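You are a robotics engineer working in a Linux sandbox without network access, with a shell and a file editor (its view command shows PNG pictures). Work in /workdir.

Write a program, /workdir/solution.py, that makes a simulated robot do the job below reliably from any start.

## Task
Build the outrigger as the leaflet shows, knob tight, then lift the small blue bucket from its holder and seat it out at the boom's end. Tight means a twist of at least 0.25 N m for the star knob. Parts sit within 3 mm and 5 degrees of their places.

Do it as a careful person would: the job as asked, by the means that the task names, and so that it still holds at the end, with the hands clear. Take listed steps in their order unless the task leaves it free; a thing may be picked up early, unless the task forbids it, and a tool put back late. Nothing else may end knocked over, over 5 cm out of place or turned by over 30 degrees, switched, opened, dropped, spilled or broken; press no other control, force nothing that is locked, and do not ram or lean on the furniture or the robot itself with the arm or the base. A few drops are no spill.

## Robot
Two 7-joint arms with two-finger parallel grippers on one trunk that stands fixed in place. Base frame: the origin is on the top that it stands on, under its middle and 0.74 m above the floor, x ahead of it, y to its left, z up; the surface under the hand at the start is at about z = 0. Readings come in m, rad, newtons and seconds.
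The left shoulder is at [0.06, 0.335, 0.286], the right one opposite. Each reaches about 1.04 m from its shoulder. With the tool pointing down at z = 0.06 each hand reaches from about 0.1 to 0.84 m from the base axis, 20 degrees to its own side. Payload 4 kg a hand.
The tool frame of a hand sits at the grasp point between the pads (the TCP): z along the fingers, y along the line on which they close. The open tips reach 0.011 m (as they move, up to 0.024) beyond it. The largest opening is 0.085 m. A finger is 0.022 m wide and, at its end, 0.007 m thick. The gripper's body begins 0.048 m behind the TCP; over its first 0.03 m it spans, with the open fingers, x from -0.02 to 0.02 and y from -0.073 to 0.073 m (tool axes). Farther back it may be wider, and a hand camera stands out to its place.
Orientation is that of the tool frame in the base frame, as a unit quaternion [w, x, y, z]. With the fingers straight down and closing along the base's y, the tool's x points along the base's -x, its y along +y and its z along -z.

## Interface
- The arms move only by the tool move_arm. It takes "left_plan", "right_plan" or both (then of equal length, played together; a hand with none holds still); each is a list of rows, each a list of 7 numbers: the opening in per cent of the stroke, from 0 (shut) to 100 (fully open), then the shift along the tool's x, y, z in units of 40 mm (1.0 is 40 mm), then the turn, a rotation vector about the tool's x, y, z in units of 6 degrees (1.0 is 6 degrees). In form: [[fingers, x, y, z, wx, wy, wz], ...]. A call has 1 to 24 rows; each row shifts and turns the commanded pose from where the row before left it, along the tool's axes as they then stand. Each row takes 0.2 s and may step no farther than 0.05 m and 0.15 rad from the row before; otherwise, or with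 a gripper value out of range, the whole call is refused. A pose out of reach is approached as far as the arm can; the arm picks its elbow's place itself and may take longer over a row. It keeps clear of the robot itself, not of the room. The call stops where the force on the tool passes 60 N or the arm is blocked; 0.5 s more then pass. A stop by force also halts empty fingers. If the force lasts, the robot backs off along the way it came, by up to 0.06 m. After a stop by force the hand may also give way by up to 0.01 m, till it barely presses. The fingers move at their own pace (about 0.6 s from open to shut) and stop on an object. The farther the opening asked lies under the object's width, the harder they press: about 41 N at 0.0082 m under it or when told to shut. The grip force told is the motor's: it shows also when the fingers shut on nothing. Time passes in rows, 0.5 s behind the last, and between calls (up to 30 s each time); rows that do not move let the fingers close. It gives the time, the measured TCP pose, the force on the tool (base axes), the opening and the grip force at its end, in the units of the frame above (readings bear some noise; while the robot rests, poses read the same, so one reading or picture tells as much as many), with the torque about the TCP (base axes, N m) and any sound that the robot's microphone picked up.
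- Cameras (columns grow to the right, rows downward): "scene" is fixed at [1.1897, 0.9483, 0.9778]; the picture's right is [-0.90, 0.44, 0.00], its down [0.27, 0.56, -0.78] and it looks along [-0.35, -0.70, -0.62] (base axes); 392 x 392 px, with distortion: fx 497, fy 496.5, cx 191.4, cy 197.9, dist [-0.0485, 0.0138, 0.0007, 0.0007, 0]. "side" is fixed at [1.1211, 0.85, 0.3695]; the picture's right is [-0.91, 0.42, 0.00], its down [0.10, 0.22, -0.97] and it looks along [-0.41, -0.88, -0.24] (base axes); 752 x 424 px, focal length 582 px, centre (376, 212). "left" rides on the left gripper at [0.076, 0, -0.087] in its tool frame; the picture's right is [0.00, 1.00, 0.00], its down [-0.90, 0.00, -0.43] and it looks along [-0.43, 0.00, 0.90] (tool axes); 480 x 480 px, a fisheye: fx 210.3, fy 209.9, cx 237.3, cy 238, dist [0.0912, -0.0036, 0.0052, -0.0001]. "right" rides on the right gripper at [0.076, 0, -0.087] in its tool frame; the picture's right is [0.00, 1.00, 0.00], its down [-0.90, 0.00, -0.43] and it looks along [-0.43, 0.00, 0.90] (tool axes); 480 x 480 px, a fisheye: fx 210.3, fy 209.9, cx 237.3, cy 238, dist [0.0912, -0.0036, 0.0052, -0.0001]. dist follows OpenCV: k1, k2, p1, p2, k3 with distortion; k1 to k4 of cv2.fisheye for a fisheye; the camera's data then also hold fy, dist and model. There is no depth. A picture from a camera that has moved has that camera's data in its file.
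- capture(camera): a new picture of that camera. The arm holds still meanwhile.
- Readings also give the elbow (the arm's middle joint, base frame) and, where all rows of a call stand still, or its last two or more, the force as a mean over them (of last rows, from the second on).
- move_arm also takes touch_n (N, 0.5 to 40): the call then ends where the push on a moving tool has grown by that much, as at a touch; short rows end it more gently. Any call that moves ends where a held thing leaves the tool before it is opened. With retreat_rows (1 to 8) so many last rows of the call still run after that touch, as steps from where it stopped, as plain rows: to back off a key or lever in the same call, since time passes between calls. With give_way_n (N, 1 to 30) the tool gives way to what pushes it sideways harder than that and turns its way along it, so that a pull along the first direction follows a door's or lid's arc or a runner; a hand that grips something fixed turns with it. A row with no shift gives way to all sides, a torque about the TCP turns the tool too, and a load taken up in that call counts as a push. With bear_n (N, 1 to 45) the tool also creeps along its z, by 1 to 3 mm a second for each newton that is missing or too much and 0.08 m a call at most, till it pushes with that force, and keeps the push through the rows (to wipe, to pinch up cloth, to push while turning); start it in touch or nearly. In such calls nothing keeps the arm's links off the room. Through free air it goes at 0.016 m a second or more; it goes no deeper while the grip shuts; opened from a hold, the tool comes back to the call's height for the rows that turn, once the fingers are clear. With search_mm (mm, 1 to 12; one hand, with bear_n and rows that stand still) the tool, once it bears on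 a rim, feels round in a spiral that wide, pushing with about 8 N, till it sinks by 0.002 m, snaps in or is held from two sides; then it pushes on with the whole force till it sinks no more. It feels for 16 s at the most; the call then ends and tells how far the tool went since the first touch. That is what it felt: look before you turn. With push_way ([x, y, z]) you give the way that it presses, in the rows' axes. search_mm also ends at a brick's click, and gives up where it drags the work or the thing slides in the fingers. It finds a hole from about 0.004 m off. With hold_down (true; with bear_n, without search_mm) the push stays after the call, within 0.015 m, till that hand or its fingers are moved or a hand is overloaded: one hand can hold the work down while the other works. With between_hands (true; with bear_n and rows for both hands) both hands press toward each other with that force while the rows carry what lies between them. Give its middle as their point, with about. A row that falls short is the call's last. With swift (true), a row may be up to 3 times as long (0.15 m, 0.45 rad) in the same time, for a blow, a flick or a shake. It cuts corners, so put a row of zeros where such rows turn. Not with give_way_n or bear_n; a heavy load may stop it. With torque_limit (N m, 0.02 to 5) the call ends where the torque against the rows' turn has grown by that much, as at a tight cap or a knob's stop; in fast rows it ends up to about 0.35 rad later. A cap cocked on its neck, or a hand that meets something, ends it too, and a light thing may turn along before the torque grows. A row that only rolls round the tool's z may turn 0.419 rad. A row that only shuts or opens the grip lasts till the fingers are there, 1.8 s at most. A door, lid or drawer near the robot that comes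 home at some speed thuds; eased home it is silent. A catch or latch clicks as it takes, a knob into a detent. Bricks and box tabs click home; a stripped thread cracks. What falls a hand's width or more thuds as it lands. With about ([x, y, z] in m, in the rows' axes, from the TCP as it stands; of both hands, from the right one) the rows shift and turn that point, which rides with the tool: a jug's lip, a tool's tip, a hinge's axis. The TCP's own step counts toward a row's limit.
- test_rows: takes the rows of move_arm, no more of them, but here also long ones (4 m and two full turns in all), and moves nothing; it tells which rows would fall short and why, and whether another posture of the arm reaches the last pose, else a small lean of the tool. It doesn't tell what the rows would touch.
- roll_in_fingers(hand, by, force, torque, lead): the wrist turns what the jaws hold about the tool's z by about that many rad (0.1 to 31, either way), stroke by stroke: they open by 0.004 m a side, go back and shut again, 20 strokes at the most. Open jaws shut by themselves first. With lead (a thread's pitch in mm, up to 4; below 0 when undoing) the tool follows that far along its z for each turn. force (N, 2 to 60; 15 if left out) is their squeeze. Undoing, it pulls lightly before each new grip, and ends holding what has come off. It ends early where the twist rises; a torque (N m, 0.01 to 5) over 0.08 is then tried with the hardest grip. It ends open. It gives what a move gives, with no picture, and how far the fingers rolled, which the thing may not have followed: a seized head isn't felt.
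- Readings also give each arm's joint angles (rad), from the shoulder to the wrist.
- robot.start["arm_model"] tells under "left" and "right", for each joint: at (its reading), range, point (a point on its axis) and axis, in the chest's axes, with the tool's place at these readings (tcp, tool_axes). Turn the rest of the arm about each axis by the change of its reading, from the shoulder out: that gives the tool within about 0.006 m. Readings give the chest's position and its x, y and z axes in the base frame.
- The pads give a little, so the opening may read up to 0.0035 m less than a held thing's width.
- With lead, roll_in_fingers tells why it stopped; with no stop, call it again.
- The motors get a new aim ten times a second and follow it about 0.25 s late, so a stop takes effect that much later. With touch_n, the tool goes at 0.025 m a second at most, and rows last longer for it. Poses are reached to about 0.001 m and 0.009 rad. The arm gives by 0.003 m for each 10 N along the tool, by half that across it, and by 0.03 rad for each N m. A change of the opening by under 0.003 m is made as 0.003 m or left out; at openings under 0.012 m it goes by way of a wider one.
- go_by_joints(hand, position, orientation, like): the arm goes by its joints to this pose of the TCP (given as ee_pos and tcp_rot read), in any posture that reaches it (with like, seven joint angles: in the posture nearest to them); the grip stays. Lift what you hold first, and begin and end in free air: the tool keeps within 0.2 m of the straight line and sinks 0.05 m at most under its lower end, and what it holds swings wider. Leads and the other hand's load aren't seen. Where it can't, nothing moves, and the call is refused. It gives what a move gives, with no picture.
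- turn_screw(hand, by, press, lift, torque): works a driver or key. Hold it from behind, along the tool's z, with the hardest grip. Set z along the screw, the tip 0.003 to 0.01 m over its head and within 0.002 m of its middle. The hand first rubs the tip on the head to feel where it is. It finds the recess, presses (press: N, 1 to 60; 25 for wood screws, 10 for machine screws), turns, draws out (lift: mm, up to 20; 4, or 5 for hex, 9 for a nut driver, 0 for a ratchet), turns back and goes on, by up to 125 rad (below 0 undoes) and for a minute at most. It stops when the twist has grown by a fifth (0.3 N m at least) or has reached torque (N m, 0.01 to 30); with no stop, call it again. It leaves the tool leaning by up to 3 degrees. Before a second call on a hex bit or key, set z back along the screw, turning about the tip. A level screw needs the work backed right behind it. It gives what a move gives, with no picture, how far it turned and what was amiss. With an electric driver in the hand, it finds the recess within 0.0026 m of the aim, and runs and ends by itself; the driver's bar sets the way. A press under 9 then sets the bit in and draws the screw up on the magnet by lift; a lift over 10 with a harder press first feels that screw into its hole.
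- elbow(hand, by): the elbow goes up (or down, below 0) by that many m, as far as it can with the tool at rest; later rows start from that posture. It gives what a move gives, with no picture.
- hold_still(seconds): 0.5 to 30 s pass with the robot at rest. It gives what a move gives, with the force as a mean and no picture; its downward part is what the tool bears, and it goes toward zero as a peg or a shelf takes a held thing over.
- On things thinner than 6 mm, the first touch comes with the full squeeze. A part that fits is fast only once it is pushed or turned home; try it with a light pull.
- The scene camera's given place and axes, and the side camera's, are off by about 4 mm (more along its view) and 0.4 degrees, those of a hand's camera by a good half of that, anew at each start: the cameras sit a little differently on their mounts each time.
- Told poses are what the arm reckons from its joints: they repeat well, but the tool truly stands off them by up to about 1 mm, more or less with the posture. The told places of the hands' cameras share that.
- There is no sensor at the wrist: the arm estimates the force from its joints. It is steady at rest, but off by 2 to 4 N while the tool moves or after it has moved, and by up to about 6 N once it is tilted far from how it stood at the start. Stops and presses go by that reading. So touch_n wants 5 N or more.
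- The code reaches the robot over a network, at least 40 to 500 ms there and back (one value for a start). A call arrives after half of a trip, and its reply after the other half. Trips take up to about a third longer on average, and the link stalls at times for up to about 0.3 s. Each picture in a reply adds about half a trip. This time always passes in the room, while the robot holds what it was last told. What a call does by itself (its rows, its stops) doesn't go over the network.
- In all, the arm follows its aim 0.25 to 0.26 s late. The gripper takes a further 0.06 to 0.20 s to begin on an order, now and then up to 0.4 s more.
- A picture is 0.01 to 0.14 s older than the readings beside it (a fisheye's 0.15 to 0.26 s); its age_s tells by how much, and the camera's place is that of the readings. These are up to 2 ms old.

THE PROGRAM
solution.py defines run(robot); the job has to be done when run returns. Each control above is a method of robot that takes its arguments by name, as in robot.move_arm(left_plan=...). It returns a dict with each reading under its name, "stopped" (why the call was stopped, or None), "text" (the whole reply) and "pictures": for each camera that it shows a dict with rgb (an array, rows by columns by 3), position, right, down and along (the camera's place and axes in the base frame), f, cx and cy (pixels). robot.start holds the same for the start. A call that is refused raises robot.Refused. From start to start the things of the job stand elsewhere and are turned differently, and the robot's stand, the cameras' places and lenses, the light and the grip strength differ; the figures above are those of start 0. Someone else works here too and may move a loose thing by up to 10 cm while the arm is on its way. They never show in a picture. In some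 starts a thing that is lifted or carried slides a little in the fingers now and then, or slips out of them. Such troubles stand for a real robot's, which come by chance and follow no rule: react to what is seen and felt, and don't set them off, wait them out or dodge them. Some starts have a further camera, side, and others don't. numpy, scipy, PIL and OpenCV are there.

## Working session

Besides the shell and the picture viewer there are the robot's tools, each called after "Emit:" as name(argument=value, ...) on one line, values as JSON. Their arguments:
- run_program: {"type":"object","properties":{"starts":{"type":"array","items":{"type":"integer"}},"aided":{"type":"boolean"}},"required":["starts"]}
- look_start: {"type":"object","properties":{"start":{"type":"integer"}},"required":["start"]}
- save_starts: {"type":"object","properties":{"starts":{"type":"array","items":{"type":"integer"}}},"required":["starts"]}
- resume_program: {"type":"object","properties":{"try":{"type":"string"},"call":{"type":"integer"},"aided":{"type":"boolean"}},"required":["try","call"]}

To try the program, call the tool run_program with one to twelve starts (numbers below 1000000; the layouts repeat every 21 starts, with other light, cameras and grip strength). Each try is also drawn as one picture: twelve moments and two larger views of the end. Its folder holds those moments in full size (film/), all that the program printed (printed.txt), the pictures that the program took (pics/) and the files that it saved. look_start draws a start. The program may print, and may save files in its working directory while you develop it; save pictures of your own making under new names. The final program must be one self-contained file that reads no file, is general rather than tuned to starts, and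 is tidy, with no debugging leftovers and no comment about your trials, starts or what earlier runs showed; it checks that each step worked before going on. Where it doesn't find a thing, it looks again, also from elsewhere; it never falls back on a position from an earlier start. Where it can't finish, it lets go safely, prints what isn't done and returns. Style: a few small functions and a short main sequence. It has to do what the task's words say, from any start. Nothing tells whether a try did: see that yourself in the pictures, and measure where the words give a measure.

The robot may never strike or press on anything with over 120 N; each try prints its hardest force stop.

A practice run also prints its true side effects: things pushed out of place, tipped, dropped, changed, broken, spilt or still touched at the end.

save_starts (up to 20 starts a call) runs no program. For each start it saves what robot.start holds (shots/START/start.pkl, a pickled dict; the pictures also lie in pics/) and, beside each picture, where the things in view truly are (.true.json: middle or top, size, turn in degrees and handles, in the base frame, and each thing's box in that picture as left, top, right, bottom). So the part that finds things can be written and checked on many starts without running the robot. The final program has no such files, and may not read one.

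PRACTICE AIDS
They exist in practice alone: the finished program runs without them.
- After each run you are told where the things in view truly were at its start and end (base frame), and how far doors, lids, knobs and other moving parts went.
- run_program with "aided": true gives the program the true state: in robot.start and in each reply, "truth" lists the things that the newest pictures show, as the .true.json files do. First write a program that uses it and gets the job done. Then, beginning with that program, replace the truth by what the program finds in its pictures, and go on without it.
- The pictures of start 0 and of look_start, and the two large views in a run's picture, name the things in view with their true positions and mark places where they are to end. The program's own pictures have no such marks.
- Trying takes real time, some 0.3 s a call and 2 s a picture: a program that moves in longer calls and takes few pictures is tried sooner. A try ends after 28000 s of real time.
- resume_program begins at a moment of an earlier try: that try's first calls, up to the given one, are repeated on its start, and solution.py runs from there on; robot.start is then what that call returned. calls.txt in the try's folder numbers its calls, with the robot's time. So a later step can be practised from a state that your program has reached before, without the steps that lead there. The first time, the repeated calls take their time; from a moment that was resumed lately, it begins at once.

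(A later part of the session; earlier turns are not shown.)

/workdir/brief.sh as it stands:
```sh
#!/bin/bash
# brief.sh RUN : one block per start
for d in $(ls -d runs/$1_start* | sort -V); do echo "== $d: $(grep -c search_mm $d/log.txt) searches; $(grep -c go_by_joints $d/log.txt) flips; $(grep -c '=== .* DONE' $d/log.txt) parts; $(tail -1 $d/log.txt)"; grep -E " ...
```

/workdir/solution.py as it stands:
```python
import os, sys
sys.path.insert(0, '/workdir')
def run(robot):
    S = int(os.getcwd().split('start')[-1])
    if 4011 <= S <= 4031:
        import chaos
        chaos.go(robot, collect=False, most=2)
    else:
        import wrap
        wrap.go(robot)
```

Emit:
run_program(starts=[4005,4006,4009,4011,4012,4014,4017,4020,4023,4032,4033,4034], aided=true)

```text
start 4005: the program ran to its end; ended at 682 s after 198 calls; force stops 0; side effects: none; picture: runs/041_start4005/film.png
truly, at the start (base frame, m): riser block middle [0.544, -0.163, 0.016], turned -92.0 degrees; boom middle [0.396, -0.378, 0.013], turned 1.0 degrees; carrier cross middle [0.837, -0.115, 0.024], turned 97.0 degrees; small bucket middle [0.107, -0.181, 0.082], turned 2.0 degrees; guide sleeve middle [0.679, -0.21, 0.029], turned 170.0 degrees; guide sleeve middle [0.436, -0.259, 0.029], turned -32.0 degrees; guide sleeve middle [0.671, -0.123, 0.029], turned 82.0 degrees; guide sleeve middle [0.721, -0.388, 0.029], turned -156.0 degrees; star knob middle [0.366, -0.234, 0.009], turned 156.0 degrees; outrigger leaflet middle [0.466, 0.098, 0.133], turned 16.0 degrees; small bucket handle middle [0.109, -0.235, 0.109], turned to -25.0 degrees (shut -25.0, open 205.0); small bucket holder middle [0.107, -0.181, 0.03], turned 2.0 degrees
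truly, at the end (base frame, m): riser block middle [0.33, -0.155, 0.028], turned 0.0 degrees; boom middle [0.4, -0.156, 0.056], turned 0.0 degrees; carrier cross middle [0.535, -0.156, 0.08], turned -179.0 degrees; small bucket middle [0.536, -0.156, 0.138], turned -1.0 degrees; guide sleeve middle [0.462, -0.157, 0.099], turned -178.0 degrees; guide sleeve middle [0.534, -0.083, 0.099], turned -6.0 degrees; guide sleeve middle [0.536, -0.23, 0.099], turned 86.0 degrees; guide sleeve middle [0.609, -0.155, 0.099], turned -134.0 degrees; star knob middle [0.285, -0.155, 0.065], turned 136.0 degrees; small bucket handle middle [0.535, -0.21, 0.165], turned to -25.0 degrees (shut -25.0, open 205.0); outrigger leaflet middle [0.466, 0.098, 0.133], turned 16.0 degrees; peg strip middle [0.71, -0.33, 0.013], turned 0.0 degrees
truly, parts that move: small bucket handle turns from -25 (shut) to 205 (open) degrees: -25 at the start, -25 to -25 on the way, -25 at the end
The outrigger is built, the knob is tight and the bucket is seated.

start 4006: the program ran to its end; ended at 756 s after 256 calls; force stops 0; side effects: none; picture: runs/041_start4006/film.png
truly, at the start (base frame, m): riser block middle [0.595, -0.013, 0.016], turned 132.0 degrees; boom middle [0.577, 0.108, 0.013], turned 134.0 degrees; carrier cross middle [0.337, 0.133, 0.024], turned -126.0 degrees; small bucket middle [0.7, -0.266, 0.082], turned 125.0 degrees; guide sleeve middle [0.436, 0.058, 0.029], turned 69.0 degrees; guide sleeve middle [0.551, -0.075, 0.041], turned 133.0 degrees; guide sleeve middle [0.494, 0.058, 0.029], turned 35.0 degrees; guide sleeve middle [0.525, 0.243, 0.029], turned -140.0 degrees; star knob middle [0.754, -0.016, 0.009], turned -17.0 degrees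; outrigger leaflet middle [0.255, -0.158, 0.133], turned 132.0 degrees; peg strip middle [0.368, 0.311, 0.013], turned 135.0 degrees; small bucket handle middle [0.745, -0.235, 0.109], turned to -25.0 degrees (shut -25.0, open 205.0); small bucket holder middle [0.7, -0.266, 0.03], turned 125.0 degrees
truly, at the end (base frame, m): riser block middle [0.512, -0.081, 0.028], turned 135.0 degrees; boom middle [0.464, -0.032, 0.056], turned 135.0 degrees; carrier cross middle [0.369, 0.064, 0.08], turned -136.0 degrees; small bucket middle [0.368, 0.064, 0.138], turned 134.0 degrees; guide sleeve middle [0.422, 0.115, 0.099], turned 62.0 degrees; guide sleeve middle [0.42, 0.011, 0.099], turned 160.0 degrees; guide sleeve middle [0.315, 0.012, 0.099], turned 51.0 degrees; guide sleeve middle [0.318, 0.117, 0.099], turned -166.0 degrees; star knob middle [0.544, -0.113, 0.065], turned -68.0 degrees; small bucket handle middle [0.407, 0.102, 0.165], turned to -25.0 degrees (shut -25.0, open 205.0); outrigger leaflet middle [0.255, -0.158, 0.133], turned 132.0 degrees; peg strip middle [0.368, 0.311, 0.013], turned 135.0 degrees
truly, parts that move: small bucket handle turns from -25 (shut) to 205 (open) degrees: -25 at the start, -25 to -25 on the way, -25 at the end; light switch rocker turns from -7 (shut) to 7 (open) degrees: 7 at the start, 7 to 7 on the way, 7 at the end
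Looking again: the held thing left the tool.
The outrigger is built, the knob is tight and the bucket is seated.

start 4009: the program ran to its end; ended at 783 s after 231 calls; force stops 0; side effects: none; picture: runs/041_start4009/film.png
truly, at the start (base frame, m): riser block middle [0.574, -0.051, 0.016], turned 133.0 degrees; boom middle [0.518, 0.106, 0.013], turned 136.0 degrees; carrier cross middle [0.222, 0.166, 0.024], turned -112.0 degrees; small bucket middle [0.576, -0.348, 0.082], turned 115.0 degrees; guide sleeve middle [0.367, 0.061, 0.029], turned -124.0 degrees; guide sleeve middle [0.325, 0.373, 0.029], turned 145.0 degrees; guide sleeve middle [0.362, 0.318, 0.029], turned 171.0 degrees; guide sleeve middle [0.098, 0.235, 0.029], turned 136.0 degrees; star knob middle [0.72, -0.065, 0.009], turned 164.0 degrees; peg strip middle [0.297, 0.311, 0.013], turned 135.0 degrees; outrigger leaflet middle [0.221, -0.192, 0.133], turned 142.0 degrees; small bucket handle middle [0.626, -0.325, 0.109], turned to -25.0 degrees (shut -25.0, open 205.0); small bucket holder middle [0.576, -0.348, 0.03], turned 115.0 degrees
truly, at the end (base frame, m): riser block middle [0.442, -0.081, 0.028], turned 135.0 degrees; boom middle [0.393, -0.032, 0.056], turned 135.0 degrees; carrier cross middle [0.298, 0.064, 0.08], turned -135.0 degrees; small bucket middle [0.299, 0.065, 0.138], turned 134.0 degrees; guide sleeve middle [0.245, 0.011, 0.099], turned -111.0 degrees; guide sleeve middle [0.245, 0.116, 0.099], turned 90.0 degrees; guide sleeve middle [0.35, 0.116, 0.099], turned 164.0 degrees; guide sleeve middle [0.35, 0.011, 0.099], turned -39.0 degrees; star knob middle [0.474, -0.113, 0.065], turned 140.0 degrees; small bucket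 handle middle [0.338, 0.103, 0.165], turned to -25.0 degrees (shut -25.0, open 205.0); outrigger leaflet middle [0.221, -0.192, 0.133], turned 142.0 degrees; peg strip middle [0.297, 0.311, 0.013], turned 135.0 degrees
truly, parts that move: small bucket handle turns from -25 (shut) to 205 (open) degrees: -25 at the start, -25 to -25 on the way, -25 at the end; light switch rocker turns from -7 (shut) to 7 (open) degrees: 7 at the start, 7 to 7 on the way, 7 at the end
Looking again: the held thing left the tool.
The outrigger is built, the knob is tight and the bucket is seated.

start 4011: the program ran to its end; ended at 682 s after 227 calls; force stops 0; side effects: none; picture: runs/041_start4011/film.png
truly, at the start (base frame, m): riser block middle [0.528, -0.121, 0.016], turned 89.0 degrees; boom middle [0.755, -0.159, 0.013], turned 93.0 degrees; carrier cross middle [0.529, 0.314, 0.024], turned -159.0 degrees; small bucket middle [0.596, -0.473, 0.082], turned 93.0 degrees; guide sleeve middle [0.854, -0.022, 0.029], turned -43.0 degrees; guide sleeve middle [0.843, 0.149, 0.029], turned -10.0 degrees; guide sleeve middle [0.691, 0.119, 0.029], turned -63.0 degrees; guide sleeve middle [0.708, 0.253, 0.029], turned -96.0 degrees; star knob middle [0.773, -0.427, 0.009], turned -78.0 degrees; outrigger leaflet middle [0.356, -0.217, 0.133], turned 99.0 degrees; calculator middle [0.31, 0.35, 0.01], turned 104.0 degrees; small bucket handle middle [0.65, -0.47, 0.109], turned to -25.0 degrees (shut -25.0, open 205.0); small bucket holder middle [0.596, -0.473, 0.03], turned 93.0 degrees
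truly, at the end (base frame, m): riser block middle [0.605, -0.219, 0.028], turned 90.0 degrees; boom middle [0.606, -0.15, 0.056], turned 90.0 degrees; carrier cross middle [0.606, -0.015, 0.08], turned 179.0 degrees; small bucket middle [0.606, -0.014, 0.138], turned 90.0 degrees; guide sleeve middle [0.606, -0.089, 0.099], turned -75.0 degrees; guide sleeve middle [0.533, -0.014, 0.099], turned -41.0 degrees; guide sleeve middle [0.681, -0.016, 0.099], turned -68.0 degrees; guide sleeve middle [0.607, 0.059, 0.099], turned -117.0 degrees; star knob middle [0.605, -0.265, 0.065], turned -99.0 degrees; small bucket handle middle [0.66, -0.014, 0.165], turned to -25.0 degrees (shut -25.0, open 205.0); outrigger leaflet middle [0.356, -0.217, 0.133], turned 99.0 degrees; peg strip middle [0.78, 0.16, 0.013], turned 90.0 degrees; calculator middle [0.31, 0.35, 0.01], turned 104.0 degrees
truly, parts that move: small bucket handle turns from -25 (shut) to 205 (open) degrees: -25 at the start, -25 to -25 on the way, -25 at the end; light switch rocker turns from -7 (shut) to 7 (open) degrees: 7 at the start, 7 to 7 on the way, 7 at the end
Looking again: dropped on purpose.
Looking again: dropped on purpose.
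The outrigger is built, the knob is tight and the bucket is seated.

start 4012: the program ran to its end; ended at 943 s after 273 calls; force stops 0; side effects: none; picture: runs/041_start4012/film.png
truly, at the start (base frame, m): riser block middle [0.632, -0.06, 0.016], turned 128.0 degrees; boom middle [0.661, 0.068, 0.013], turned 133.0 degrees; carrier cross middle [0.284, 0.168, 0.024], turned -170.0 degrees; small bucket middle [0.652, -0.339, 0.082], turned 98.0 degrees; guide sleeve middle [0.415, -0.09, 0.029], turned -68.0 degrees; guide sleeve middle [0.49, -0.075, 0.041], turned 132.0 degrees; guide sleeve middle [0.106, 0.236, 0.029], turned -6.0 degrees; guide sleeve middle [0.532, 0.261, 0.029], turned 147.0 degrees; star knob middle [0.821, -0.14, 0.009], turned -116.0 degrees; outrigger leaflet middle [0.295, -0.201, 0.133], turned 136.0 degrees; peg strip middle [0.368, 0.311, 0.013], turned 135.0 degrees; small bucket handle middle [0.705, -0.331, 0.109], turned to -25.0 degrees (shut -25.0, open 205.0); small bucket holder middle [0.652, -0.339, 0.03], turned 98.0 degrees
truly, at the end (base frame, m): riser block middle [0.513, -0.081, 0.028], turned 135.0 degrees; boom middle [0.463, -0.032, 0.056], turned 135.0 degrees; carrier cross middle [0.368, 0.064, 0.08], turned 135.0 degrees; small bucket middle [0.368, 0.065, 0.138], turned 135.0 degrees; guide sleeve middle [0.421, 0.012, 0.099], turned -63.0 degrees; guide sleeve middle [0.421, 0.117, 0.099], turned 156.0 degrees; guide sleeve middle [0.316, 0.012, 0.099], turned -172.0 degrees; guide sleeve middle [0.316, 0.117, 0.099], turned 122.0 degrees; star knob middle [0.544, -0.113, 0.065], turned -144.0 degrees; small bucket handle middle [0.407, 0.103, 0.165], turned to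 -25.0 degrees (shut -25.0, open 205.0); outrigger leaflet middle [0.295, -0.201, 0.133], turned 136.0 degrees; peg strip middle [0.368, 0.311, 0.013], turned 135.0 degrees
truly, parts that move: small bucket handle turns from -25 (shut) to 205 (open) degrees: -25 at the start, -25 to -25 on the way, -25 at the end; light switch rocker turns from -7 (shut) to 7 (open) degrees: 7 at the start, 7 to 7 on the way, 7 at the end
Looking again: dropped on purpose.
Looking again: dropped on purpose.
The outrigger is built, the knob is tight and the bucket is seated.

start 4014: the program ran to its end; ended at 1208 s after 410 calls; force stops 0; side effects: none; picture: runs/041_start4014/film.png
truly, at the start (base frame, m): riser block middle [0.697, -0.186, 0.016], turned 89.0 degrees; boom middle [0.805, -0.271, 0.013], turned -90.0 degrees; carrier cross middle [0.53, 0.248, 0.024], turned 109.0 degrees; small bucket middle [0.557, -0.474, 0.082], turned 87.0 degrees; guide sleeve middle [0.753, -0.27, 0.029], turned 175.0 degrees; guide sleeve middle [0.763, 0.174, 0.039], turned -42.0 degrees; guide sleeve middle [0.705, 0.296, 0.029], turned -45.0 degrees; guide sleeve middle [0.603, 0.081, 0.029], turned -117.0 degrees; star knob middle [0.787, -0.514, 0.009], turned 133.0 degrees; outrigger leaflet middle [0.34, -0.253, 0.133], turned 88.0 degrees; small bucket handle middle [0.611, -0.477, 0.109], turned to -25.0 degrees (shut -25.0, open 205.0); small bucket holder middle [0.557, -0.474, 0.03], turned 87.0 degrees; calculator middle [0.31, 0.35, 0.01], turned 104.0 degrees
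truly, at the end (base frame, m): riser block middle [0.605, -0.22, 0.028], turned 90.0 degrees; boom middle [0.605, -0.15, 0.056], turned 90.0 degrees; carrier cross middle [0.605, -0.015, 0.08], turned 89.0 degrees; small bucket middle [0.604, -0.015, 0.138], turned 90.0 degrees; guide sleeve middle [0.604, -0.089, 0.099], turned -163.0 degrees; guide sleeve middle [0.531, -0.014, 0.099], turned -75.0 degrees; guide sleeve middle [0.606, 0.059, 0.099], turned -76.0 degrees; guide sleeve middle [0.678, -0.016, 0.099], turned -140.0 degrees; star knob middle [0.605, -0.265, 0.065], turned 131.0 degrees; small bucket handle middle [0.659, -0.015, 0.165], turned to -25.0 degrees (shut -25.0, open 205.0); peg strip middle [0.773, 0.102, 0.013], turned 115.0 degrees; calculator middle [0.31, 0.35, 0.01], turned 104.0 degrees; outrigger leaflet middle [0.34, -0.253, 0.133], turned 88.0 degrees
truly, parts that move: small bucket handle turns from -25 (shut) to 205 (open) degrees: -25 at the start, -25 to -24.5 on the way, -25 at the end; light switch rocker turns from -7 (shut) to 7 (open) degrees: 7 at the start, 7 to 7 on the way, 7 at the end
Looking again: the knob is not in the fingers.
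Looking again: the fingers missed the knob.
Looking again: the held thing left the tool.
Looking again: dropped on purpose.
Looking again: dropped on purpose.
Looking again: the fingers missed the bucket.
Looking again: the fingers missed the bucket.
The outrigger is built, the knob is tight and the bucket is seated.

start 4017: the program ran to its end; ended at 880 s after 302 calls; force stops 0; side effects: none; picture: runs/041_start4017/film.png
truly, at the start (base frame, m): riser block middle [0.732, -0.142, 0.016], turned 71.0 degrees; boom middle [0.817, -0.232, 0.013], turned 91.0 degrees; carrier cross middle [0.601, 0.186, 0.024], turned 51.0 degrees; small bucket middle [0.677, -0.428, 0.082], turned 92.0 degrees; guide sleeve middle [0.676, -0.262, 0.008], turned 63.0 degrees; guide sleeve middle [0.548, -0.037, 0.029], turned -43.0 degrees; guide sleeve middle [0.762, 0.26, 0.039], turned -37.0 degrees; guide sleeve middle [0.727, 0.349, 0.029], turned 134.0 degrees; star knob middle [0.834, -0.527, 0.009], turned 153.0 degrees; mug middle [0.31, -0.66, 0.048], turned -70.0 degrees; calculator middle [0.31, 0.35, 0.01], turned 104.0 degrees; outrigger leaflet middle [0.408, -0.222, 0.133], turned 89.0 degrees; light switch rocker middle [0.65, -0.785, 0.453], turned to 7.0 degrees (shut -7.0, open 7.0); peg strip middle [0.771, 0.167, 0.013], turned 84.0 degrees
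truly, at the end (base frame, m): riser block middle [0.605, -0.219, 0.028], turned 90.0 degrees; boom middle [0.606, -0.15, 0.056], turned 90.0 degrees; carrier cross middle [0.606, -0.015, 0.08], turned 90.0 degrees; small bucket middle [0.606, -0.016, 0.138], turned 90.0 degrees; guide sleeve middle [0.68, -0.015, 0.099], turned 12.0 degrees; guide sleeve middle [0.532, -0.015, 0.099], turned -53.0 degrees; guide sleeve middle [0.606, -0.089, 0.099], turned -68.0 degrees; guide sleeve middle [0.606, 0.059, 0.099], turned 106.0 degrees; star knob middle [0.605, -0.265, 0.065], turned 140.0 degrees; small bucket handle middle [0.66, -0.016, 0.165], turned to -25.0 degrees (shut -25.0, open 205.0); outrigger leaflet middle [0.408, -0.222, 0.133], turned 89.0 degrees; peg strip middle [0.771, 0.167, 0.013], turned 84.0 degrees; calculator middle [0.31, 0.35, 0.01], turned 104.0 degrees
truly, parts that move: light switch rocker turns from -7 (shut) to 7 (open) degrees: 7 at the start, 7 to 7 on the way, 7 at the end; small bucket handle turns from -25 (shut) to 205 (open) degrees: -25 at the start, -25 to -25 on the way, -25 at the end
Looking again: the sleeve is not on its seat.
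Looking again: dropped on purpose.
Looking again: dropped on purpose.
The outrigger is built, the knob is tight and the bucket is seated.

start 4020: the program ran to its end; ended at 899 s after 289 calls; force stops 0; side effects: none; picture: runs/041_start4020/film.png
truly, at the start (base frame, m): riser block middle [0.571, 0.011, 0.016], turned 148.0 degrees; boom middle [0.64, 0.082, 0.013], turned 140.0 degrees; carrier cross middle [0.239, 0.12, 0.024], turned -34.0 degrees; small bucket middle [0.694, -0.275, 0.082], turned 132.0 degrees; guide sleeve middle [0.464, -0.014, 0.041], turned -16.0 degrees; guide sleeve middle [0.389, 0.094, 0.029], turned 121.0 degrees; guide sleeve middle [0.396, 0.356, 0.029], turned -157.0 degrees; guide sleeve middle [0.495, 0.212, 0.029], turned 142.0 degrees; star knob middle [0.767, -0.133, 0.009], turned 107.0 degrees; outrigger leaflet middle [0.326, -0.269, 0.133], turned 136.0 degrees; peg strip middle [0.368, 0.311, 0.013], turned 135.0 degrees; small bucket handle middle [0.735, -0.238, 0.109], turned to -25.0 degrees (shut -25.0, open 205.0); small bucket holder middle [0.694, -0.275, 0.03], turned 132.0 degrees
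truly, at the end (base frame, m): riser block middle [0.513, -0.081, 0.028], turned 135.0 degrees; boom middle [0.463, -0.031, 0.056], turned 135.0 degrees; carrier cross middle [0.368, 0.065, 0.08], turned -45.0 degrees; small bucket middle [0.369, 0.065, 0.138], turned 115.0 degrees; guide sleeve middle [0.42, 0.117, 0.099], turned -19.0 degrees; guide sleeve middle [0.316, 0.012, 0.099], turned 107.0 degrees; guide sleeve middle [0.42, 0.012, 0.099], turned 158.0 degrees; guide sleeve middle [0.316, 0.117, 0.099], turned 106.0 degrees; star knob middle [0.544, -0.113, 0.065], turned 68.0 degrees; small bucket handle middle [0.418, 0.088, 0.165], turned to -25.0 degrees (shut -25.0, open 205.0); outrigger leaflet middle [0.326, -0.269, 0.133], turned 136.0 degrees; peg strip middle [0.368, 0.311, 0.013], turned 135.0 degrees
truly, parts that move: small bucket handle turns from -25 (shut) to 205 (open) degrees: -25 at the start, -25 to -25 on the way, -25 at the end; light switch rocker turns from -7 (shut) to 7 (open) degrees: 7 at the start, 7 to 7 on the way, 7 at the end
Looking again: dropped on purpose.
Looking again: dropped on purpose.
The outrigger is built, the knob is tight and the bucket is seated.

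start 4023: the program ran to its end; ended at 955 s after 284 calls; force stops 0; side effects: none; picture: runs/041_start4023/film.png
truly, at the start (base frame, m): riser block middle [0.443, -0.152, 0.016], turned -56.0 degrees; boom middle [0.606, 0.012, 0.013], turned -50.0 degrees; carrier cross middle [0.298, 0.124, 0.024], turned -42.0 degrees; small bucket middle [0.682, -0.31, 0.082], turned 129.0 degrees; guide sleeve middle [0.279, 0.439, 0.029], turned -73.0 degrees; guide sleeve middle [0.321, 0.263, 0.029], turned 152.0 degrees; guide sleeve middle [0.447, 0.198, 0.029], turned -178.0 degrees; guide sleeve middle [0.149, 0.091, 0.029], turned -140.0 degrees; star knob middle [0.748, -0.141, 0.009], turned 99.0 degrees; outrigger leaflet middle [0.257, -0.208, 0.133], turned 137.0 degrees; peg strip middle [0.368, 0.311, 0.013], turned 135.0 degrees; small bucket handle middle [0.725, -0.276, 0.109], turned to -25.0 degrees (shut -25.0, open 205.0); small bucket holder middle [0.682, -0.31, 0.03], turned 129.0 degrees
truly, at the end (base frame, m): riser block middle [0.513, -0.082, 0.028], turned -45.0 degrees; boom middle [0.463, -0.032, 0.056], turned 135.0 degrees; carrier cross middle [0.367, 0.063, 0.08], turned -46.0 degrees; small bucket middle [0.367, 0.063, 0.138], turned 134.0 degrees; guide sleeve middle [0.418, 0.01, 0.099], turned -149.0 degrees; guide sleeve middle [0.313, 0.012, 0.099], turned 137.0 degrees; guide sleeve middle [0.42, 0.115, 0.099], turned 168.0 degrees; guide sleeve middle [0.316, 0.117, 0.099], turned -154.0 degrees; star knob middle [0.544, -0.113, 0.065], turned 85.0 degrees; small bucket handle middle [0.406, 0.101, 0.165], turned to -25.0 degrees (shut -25.0, open 205.0); outrigger leaflet middle [0.257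, -0.208, 0.133], turned 137.0 degrees; peg strip middle [0.368, 0.311, 0.013], turned 135.0 degrees
truly, parts that move: small bucket handle turns from -25 (shut) to 205 (open) degrees: -25 at the start, -25 to -25 on the way, -25 at the end
Looking again: dropped on purpose.
Looking again: dropped on purpose.
The outrigger is built, the knob is tight and the bucket is seated.

start 4032: the program ran to its end; ended at 555 s after 175 calls; force stops 0; side effects: none; picture: runs/041_start4032/film.png
truly, at the start (base frame, m): riser block middle [0.528, -0.121, 0.016], turned 89.0 degrees; boom middle [0.755, -0.159, 0.013], turned 93.0 degrees; carrier cross middle [0.529, 0.314, 0.024], turned -159.0 degrees; small bucket middle [0.596, -0.473, 0.082], turned 93.0 degrees; guide sleeve middle [0.854, -0.022, 0.029], turned -43.0 degrees; guide sleeve middle [0.843, 0.149, 0.029], turned -10.0 degrees; guide sleeve middle [0.691, 0.119, 0.029], turned -63.0 degrees; guide sleeve middle [0.708, 0.253, 0.029], turned -96.0 degrees; star knob middle [0.773, -0.427, 0.009], turned -78.0 degrees; outrigger leaflet middle [0.356, -0.217, 0.133], turned 99.0 degrees; small bucket handle middle [0.65, -0.47, 0.109], turned to -25.0 degrees (shut -25.0, open 205.0); small bucket holder middle [0.596, -0.473, 0.03], turned 93.0 degrees; calculator middle [0.31, 0.35, 0.01], turned 104.0 degrees
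truly, at the end (base frame, m): riser block middle [0.605, -0.219, 0.028], turned 90.0 degrees; boom middle [0.605, -0.15, 0.056], turned 90.0 degrees; carrier cross middle [0.606, -0.015, 0.08], turned 180.0 degrees; small bucket middle [0.607, -0.015, 0.138], turned 89.0 degrees; guide sleeve middle [0.606, -0.089, 0.099], turned -74.0 degrees; guide sleeve middle [0.532, -0.015, 0.099], turned -40.0 degrees; guide sleeve middle [0.68, -0.016, 0.099], turned -74.0 degrees; guide sleeve middle [0.607, 0.059, 0.099], turned -114.0 degrees; star knob middle [0.605, -0.265, 0.065], turned -92.0 degrees; small bucket handle middle [0.661, -0.016, 0.165], turned to -25.0 degrees (shut -25.0, open 205.0); outrigger leaflet middle [0.356, -0.217, 0.133], turned 99.0 degrees; calculator middle [0.31, 0.35, 0.01], turned 104.0 degrees; peg strip middle [0.78, 0.16, 0.013], turned 90.0 degrees
truly, parts that move: small bucket handle turns from -25 (shut) to 205 (open) degrees: -25 at the start, -25 to -25 on the way, -25 at the end; light switch rocker turns from -7 (shut) to 7 (open) degrees: 7 at the start, 7 to 7 on the way, 7 at the end
The outrigger is built, the knob is tight and the bucket is seated.

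start 4033: the program ran to its end; ended at 862 s after 270 calls; force stops 0; side effects: none; picture: runs/041_start4033/film.png
truly, at the start (base frame, m): riser block middle [0.632, -0.059, 0.016], turned 128.0 degrees; boom middle [0.661, 0.068, 0.013], turned 133.0 degrees; carrier cross middle [0.284, 0.168, 0.024], turned -170.0 degrees; small bucket middle [0.652, -0.339, 0.082], turned 98.0 degrees; guide sleeve middle [0.415, -0.09, 0.029], turned -68.0 degrees; guide sleeve middle [0.49, -0.075, 0.041], turned 132.0 degrees; guide sleeve middle [0.106, 0.236, 0.029], turned -6.0 degrees; guide sleeve middle [0.532, 0.261, 0.029], turned 147.0 degrees; star knob middle [0.821, -0.14, 0.009], turned -116.0 degrees; outrigger leaflet middle [0.295, -0.201, 0.133], turned 136.0 degrees; peg strip middle [0.368, 0.311, 0.013], turned 135.0 degrees; small bucket handle middle [0.705, -0.331, 0.109], turned to -25.0 degrees (shut -25.0, open 205.0); small bucket holder middle [0.652, -0.339, 0.03], turned 98.0 degrees
truly, at the end (base frame, m): riser block middle [0.513, -0.082, 0.028], turned 135.0 degrees; boom middle [0.463, -0.032, 0.056], turned 135.0 degrees; carrier cross middle [0.368, 0.064, 0.08], turned 136.0 degrees; small bucket middle [0.368, 0.065, 0.138], turned 135.0 degrees; guide sleeve middle [0.419, 0.117, 0.099], turned -50.0 degrees; guide sleeve middle [0.421, 0.012, 0.099], turned 62.0 degrees; guide sleeve middle [0.316, 0.011, 0.099], turned -153.0 degrees; guide sleeve middle [0.315, 0.115, 0.099], turned 112.0 degrees; star knob middle [0.544, -0.113, 0.065], turned -148.0 degrees; small bucket handle middle [0.407, 0.103, 0.165], turned to -25.0 degrees (shut -25.0, open 205.0); outrigger leaflet middle [0.295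, -0.201, 0.133], turned 136.0 degrees; peg strip middle [0.368, 0.311, 0.013], turned 135.0 degrees
truly, parts that move: small bucket handle turns from -25 (shut) to 205 (open) degrees: -25 at the start, -25 to -25 on the way, -25 at the end
Looking again: the boom is not where it was.
Looking again: the held thing left the tool.
The outrigger is built, the knob is tight and the bucket is seated.

start 4034: the program ran to its end; ended at 626 s after 204 calls; force stops 0; side effects: none; picture: runs/041_start4034/film.png
truly, at the start (base frame, m): riser block middle [0.527, 0.1, 0.016], turned 137.0 degrees; boom middle [0.632, 0.121, 0.013], turned 134.0 degrees; carrier cross middle [0.173, 0.174, 0.024], turned 124.0 degrees; small bucket middle [0.734, -0.201, 0.082], turned 132.0 degrees; guide sleeve middle [0.307, 0.373, 0.039], turned -77.0 degrees; guide sleeve middle [0.467, 0.251, 0.029], turned -11.0 degrees; guide sleeve middle [0.424, 0.05, 0.029], turned -127.0 degrees; guide sleeve middle [0.27, 0.085, 0.029], turned -41.0 degrees; star knob middle [0.833, -0.105, 0.009], turned -83.0 degrees; peg strip middle [0.344, 0.336, 0.013], turned 125.0 degrees; outrigger leaflet middle [0.331, -0.302, 0.133], turned 120.0 degrees
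truly, at the end (base frame, m): riser block middle [0.513, -0.081, 0.028], turned 135.0 degrees; boom middle [0.464, -0.032, 0.056], turned 135.0 degrees; carrier cross middle [0.368, 0.063, 0.08], turned 45.0 degrees; small bucket middle [0.37, 0.063, 0.138], turned 135.0 degrees; guide sleeve middle [0.316, 0.01, 0.099], turned -140.0 degrees; guide sleeve middle [0.421, 0.116, 0.099], turned -36.0 degrees; guide sleeve middle [0.316, 0.115, 0.099], turned -123.0 degrees; guide sleeve middle [0.421, 0.012, 0.099], turned -56.0 degrees; star knob middle [0.544, -0.113, 0.065], turned -146.0 degrees; small bucket handle middle [0.408, 0.102, 0.165], turned to -25.0 degrees (shut -25.0, open 205.0); peg strip middle [0.344, 0.336, 0.013], turned 125.0 degrees; outrigger leaflet middle [0.331, -0.302, 0.133], turned 120.0 degrees
truly, parts that move: small bucket handle turns from -25 (shut) to 205 (open) degrees: -25 at the start, -25 to -25 on the way, -25 at the end; light switch rocker turns from -7 (shut) to 7 (open) degrees: 7 at the start, 7 to 7 on the way, 7 at the end
The outrigger is built, the knob is tight and the bucket is seated.
```

```bash
cd /workdir && cp -r src old/src_041 && ./brief.sh 041 14 | cut -c1-125 | grep -v "^fallen.*err \[ *-\?[01] -\? *-\?[01] *-\?[01]\]"; n=$(grep -n "not on its seat" runs/041_start4017/log.txt | head -1 | cut -d: -f1); sed -n "$((n-22)),${n}p" runs/041_start4017/log.txt | cut -c1-160
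```

```text
== runs/041_start4005: 2 searches; 3 flips; 9 parts; END calls 198 t 681 wall 583
== runs/041_start4006: 0 searches; 0 flips; 9 parts; END calls 256 t 756 wall 637
set_aside TROUBLE the held thing left the tool
fit_part TROUBLE the held thing left the tool
== runs/041_start4009: 0 searches; 0 flips; 9 parts; END calls 231 t 782 wall 665
fit_part TROUBLE the held thing left the tool
== runs/041_start4011: 2 searches; 0 flips; 9 parts; END calls 227 t 682 wall 636
DROP 1 bucket at row 3/7 from [-253 10.3 50.8 -0.2 -0.4 3.6]
fallen[43] bucket 3 0.85 [-255 12 37] tilt 0 slopes [0 0] up TRUE tilt 0 err [ 1 -0 -2]
fallen[44] bucket 3 0.98 [-255 12 37] tilt 0 slopes [-0 -0] up TRUE tilt 0 err [ 1 0 -2]
DROP 2 bucket at row 6/7 from [-253.5 10.7 72.5 -0.7 0.1 1.6]
fallen[47] bucket 3 0.83 [-251 7 37] tilt 0 slopes [-0 -0] up TRUE tilt 0 err [ 1 0 -2]
fallen[48] bucket 3 0.95 [-252 8 37] tilt 1 slopes [-1 0] up TRUE tilt 0 err [ 1 -0 -2]
== runs/041_start4012: 1 searches; 0 flips; 9 parts; END calls 273 t 942 wall 802
DROP 1 bucket at row 6/7 from [-282.9 84.3 75.3 -0.6 0.4 -35.8]
DROP 2 bucket at row 4/7 from [-282.4 85.6 62.2 -0.6 0.8 -34.9]
== runs/041_start4014: 0 searches; 0 flips; 9 parts; END calls 410 t 1207 wall 988
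fit_part TROUBLE the knob is not in the fingers
fit_part TROUBLE the fingers missed the knob
fit_part TROUBLE the held thing left the tool
fallen[27] knob 3 0.97 [-176 -164 9] tilt 0 slopes [-0 0] up TRUE tilt 0 err [-2 -0 -0]
DROP 1 bucket at row 4/7 from [-254.6 47.5 64 -0.3 -0.2 -2.2]
fallen[66] bucket 3 0.98 [-255 50 37] tilt 1 slopes [-0 0] up TRUE tilt 0 err [-1 -1 -2]
DROP 2 bucket at row 6/7 from [-255.6 48.5 73.4 -0.3 0.5 -3.6]
== runs/041_start4017: 0 searches; 0 flips; 8 parts; END calls 302 t 880 wall 797
fit_part TROUBLE the sleeve is not on its seat
DROP 1 bucket at row 4/7 from [-208.3 -73.8 63 -0.6 -0.2 3.3]
fallen[58] bucket 3 0.99 [-210 -70 38] tilt 1 slopes [-0 -1] up TRUE tilt 0 err [-0 1 -2]
DROP 2 bucket at row 4/7 from [-209.4 -71.8 61.9 -0.3 0.4 4.4]
== runs/041_start4020: 1 searches; 0 flips; 9 parts; END calls 289 t 899 wall 739
DROP 1 bucket at row 4/7 from [-266.8 8.5 63.6 -0.4 -0.1 -1.8]
fallen[51] bucket 3 1.00 [-266 7 41] tilt 1 slopes [1 0] up TRUE tilt 0 err [2 2 2]
fallen[52] bucket 3 0.99 [-266 10 37] tilt 0 slopes [0 0] up TRUE tilt 0 err [ 0 0 -2]
DROP 2 bucket at row 5/7 from [-266 7.8 69 -0.5 -0 -1.1]
fallen[55] bucket 3 1.00 [-268 8 41] tilt 0 slopes [0 0] up TRUE tilt 0 err [1 1 2]
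fallen[56] bucket 3 0.99 [-269 10 37] tilt 1 slopes [0 1] up TRUE tilt 0 err [ 1 -0 -2]
== runs/041_start4023: 1 searches; 0 flips; 9 parts; END calls 284 t 954 wall 763
DROP 1 bucket at row 3/7 from [-282.8 40.5 50.5 -0.2 -0.2 -4.5]
fallen[47] bucket 3 1.00 [-310 110 79] tilt 54 slopes [13 51] T TRUE tilt 0 err [-13 -34 22]
DROP 2 bucket at row 6/7 from [-282.6 42.8 74.8 -0.4 0.3 -4 ]
fallen[51] bucket 3 1.00 [-307 31 61] tilt 23 slopes [21 10] T TRUE tilt 25 err [15 -2 2]
== runs/041_start4032: 1 searches; 0 flips; 9 parts; END calls 175 t 555 wall 499
== runs/041_start4033: 0 searches; 0 flips; 9 parts; END calls 270 t 861 wall 753
fit_part TROUBLE the boom is not where it was
fit_part TROUBLE the held thing left the tool
== runs/041_start4034: 1 searches; 0 flips; 9 parts; END calls 204 t 626 wall 572
  #197 t629 move_arm {'right_plan': 8} p[695.7 -83.7  80.4] F[ 1.5 -0.8 -2. ] w34.4  
refit[48] sleeve share 0.73 moved [ 0.   1.5 -0.7 -0.1  0.  -0. ] at [ 161.  -105.7    8.  -112.4   26.8  112.4] ERR [ 1.4  0.4 -0. ]
set_aside sleeve True [51.0s]
plan_step sleeve right cost 3.4 pick [  8.23   0.56   0.03  55.06 -35.    -0.  ] place [  3.88   0.67   0.11 -84.18  55.    -0.  ] [0.1s]
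  #199 t633 move_arm {'right_plan': 14} p[693.  -91.6  77.7] F[ 0.9 -0.9 -0.7] w34.4  
refit[49] sleeve share 0.97 moved [0.  0.2 0.4 0.1 0.  0. ] at [ 160.5 -105.7    8.  -112.3   26.8  112.3] ERR [ 0.9  0.5 -0. ]
  #201 t636 move_arm {'right_plan': 7} p[694.4 -91.9  52.4] F[ 2.6 -1.5  0.6] w34.4  
  #202 t638 move_arm {'right_plan': 7, 'touch_n': 10} p[694.5 -91.8  27.5] F[2.6 0.3 1.3] w34.4  
  #203 t640 move_arm {'right_plan': 4} p[694.6 -91.8  27.5] F[2.5 0.3 1.3] w16.1  
  #204 t642 move_arm {'right_plan': 7} p[693.9 -91.4  47. ] F[ 2.1 -0.9 -0.9] w16.1  
hold[50] sleeve moved [-0.1 -0.1 -0.1  0.   0.2 -0. ] w 16.1 ERR [1.4 0.3 0.4]
  #206 t647 move_arm {'right_plan': 18} p[ 696.4 -233.6  210.7] F[-0.4 -1.2 -0.3] w16.1  
  #207 t651 move_arm {'right_plan': 17} p[ 576.9 -179.7  209.4] F[-0.2  0.9 -2.3] w16.1  
  #208 t656 move_arm {'right_plan': 17} p[682.9 -34.7 167.1] F[ 1.2 -0.9 -0.4] w16.1  
hold[51] sleeve moved [-0.4 -0.  -0.1 -0.   0.1 -0. ] w 16.1 ERR [1.4 0.1 0.4]
refit[52] cross share 0.59 moved [ 2.2  0.3  0.   0.   0.  -0.5] at [205.8  -0.5  56.    0.    0.   -0.9] ERR [ 2.   0.6 -0. ]
  #210 t658 move_arm {'right_plan': 7, 'touch_n': 12} p[682.5 -34.2 147.5] F[ 1.8 -1.3 -0.3] w16.1  
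  #211 t661 move_arm {'right_plan': 8, 'touch_n': 8} p[682.4 -33.2 107.3] F[ 2.  -0.1 -0.7] w16.1  
  #212 t663 move_arm {'right_plan': 4} p[682.3 -33.2 106.4] F[ 2.1 -0.9 -0.2] w34.1  
  #213 t665 move_arm {'right_plan': 7} p[686.1 -53.3 121. ] F[ 2.3  1.4 -0.7] w34.1  
  #214 t667 move_arm {'right_plan': 8} p[685.9 -53.3 151.2] F[ 1.4 -0.2 -1. ] w34.1  
refit[53] sleeve share 0.48 moved [ 1.4  0.3 -0.   0.  -0.  -0. ] at [206.  -74.2  70.    0.    0.    9.1] ERR [ 2.3  0.9 -0. ]
fit_part TROUBLE the sleeve is not on its seat
```

```bash
cd /workdir && ls && wc -l src/*.py && cat build.py && cat brief.sh && ls runs | tail -20
```

```text
__pycache__
all21.sh
brief.sh
build.py
cam.py
chaos.py
cmpf.py
dev.py
e1.py
e2.py
ed.py
fitlib.py
grip0.npy
grip1.npy
grip2.npy
gripX.npy
gripX2.npy
he0_right.npy
ls_truth.py
mont.py
mounts.pkl
old
p1.py
p2.py
p3.py
pic.py
pics
plates.pkl
runs
shots
solution.py
src
start0
stub.py
stub_chaos.py
stub_mix.py
sv.py
t1.py
t10.py
t11.py
t12.py
t13.py
t14.py
t15.py
t16.py
t17.py
t18.py
t19.py
t2.py
t20.py
t21.py
t22.py
t23.py
t24.py
t25.py
t26.py
t27.py
t28.py
t29.py
t3.py
t30.py
t31.py
t32.py
t33.py
t34.py
t35.py
t36.py
t37.py
t38.py
t39.py
t4.py
t40.py
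t41.py
t42.py
t43.py
t44.py
t45.py
t46.py
t47.py
t48.py
t49.py
t5.py
t50.py
t51.py
t52.py
t53.py
t54.py
t55.py
t56.py
t6.py
t60.py
t61.py
t62.py
t63.py
t7.py
t70.py
t71.py
t72.py
t73.py
t74.py
t8.py
t80.py
t81.py
t82.py
t83.py
t84.py
t85.py
t86.py
t87.py
t88.py
t89.py
t9.py
topmap.py
truth.py
v
wrap.py
xarm.py
xlib.py
   81 src/a_geom.py
  174 src/b_shapes.py
  134 src/c_view.py
  218 src/d_find.py
  133 src/e_arm.py
  243 src/f_plan.py
  185 src/g_bench.py
  341 src/h_job.py
 1509 total
import glob
parts=[open(f).read().strip('\n') for f in sorted(glob.glob('/workdir/src/[a-z]_*.py'))]
open('/workdir/solution.py','w').write('\n\n\n'.join(parts)+'\n')
#!/bin/bash
# brief.sh RUN : one block per start
for d in $(ls -d runs/$1_start* | sort -V); do echo "== $d: $(grep -c search_mm $d/log.txt) searches; $(grep -c go_by_joints $d/log.txt) flips; $(grep -c '=== .* DONE' $d/log.txt) parts; $(tail -1 $d/log.txt)"; grep -E "TROUBLE|Error|DROP|^fallen|^hand_over" $d/log.txt | grep -v purpose | sed 's/ views share//; s/\[[0-9.]*s\]//; s/\. / /g; s/\.\]/]/g; s/  */ /g' | cut -c1-130 | head -${2:-12}; done
040_start4003
040_start4004
040_start4005
040_start4006
040_start4007
040_start4008
040_start4009
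040_start4010
041_start4005
041_start4006
041_start4009
041_start4011
041_start4012
041_start4014
041_start4017
041_start4020
041_start4023
041_start4032
041_start4033
041_start4034
```

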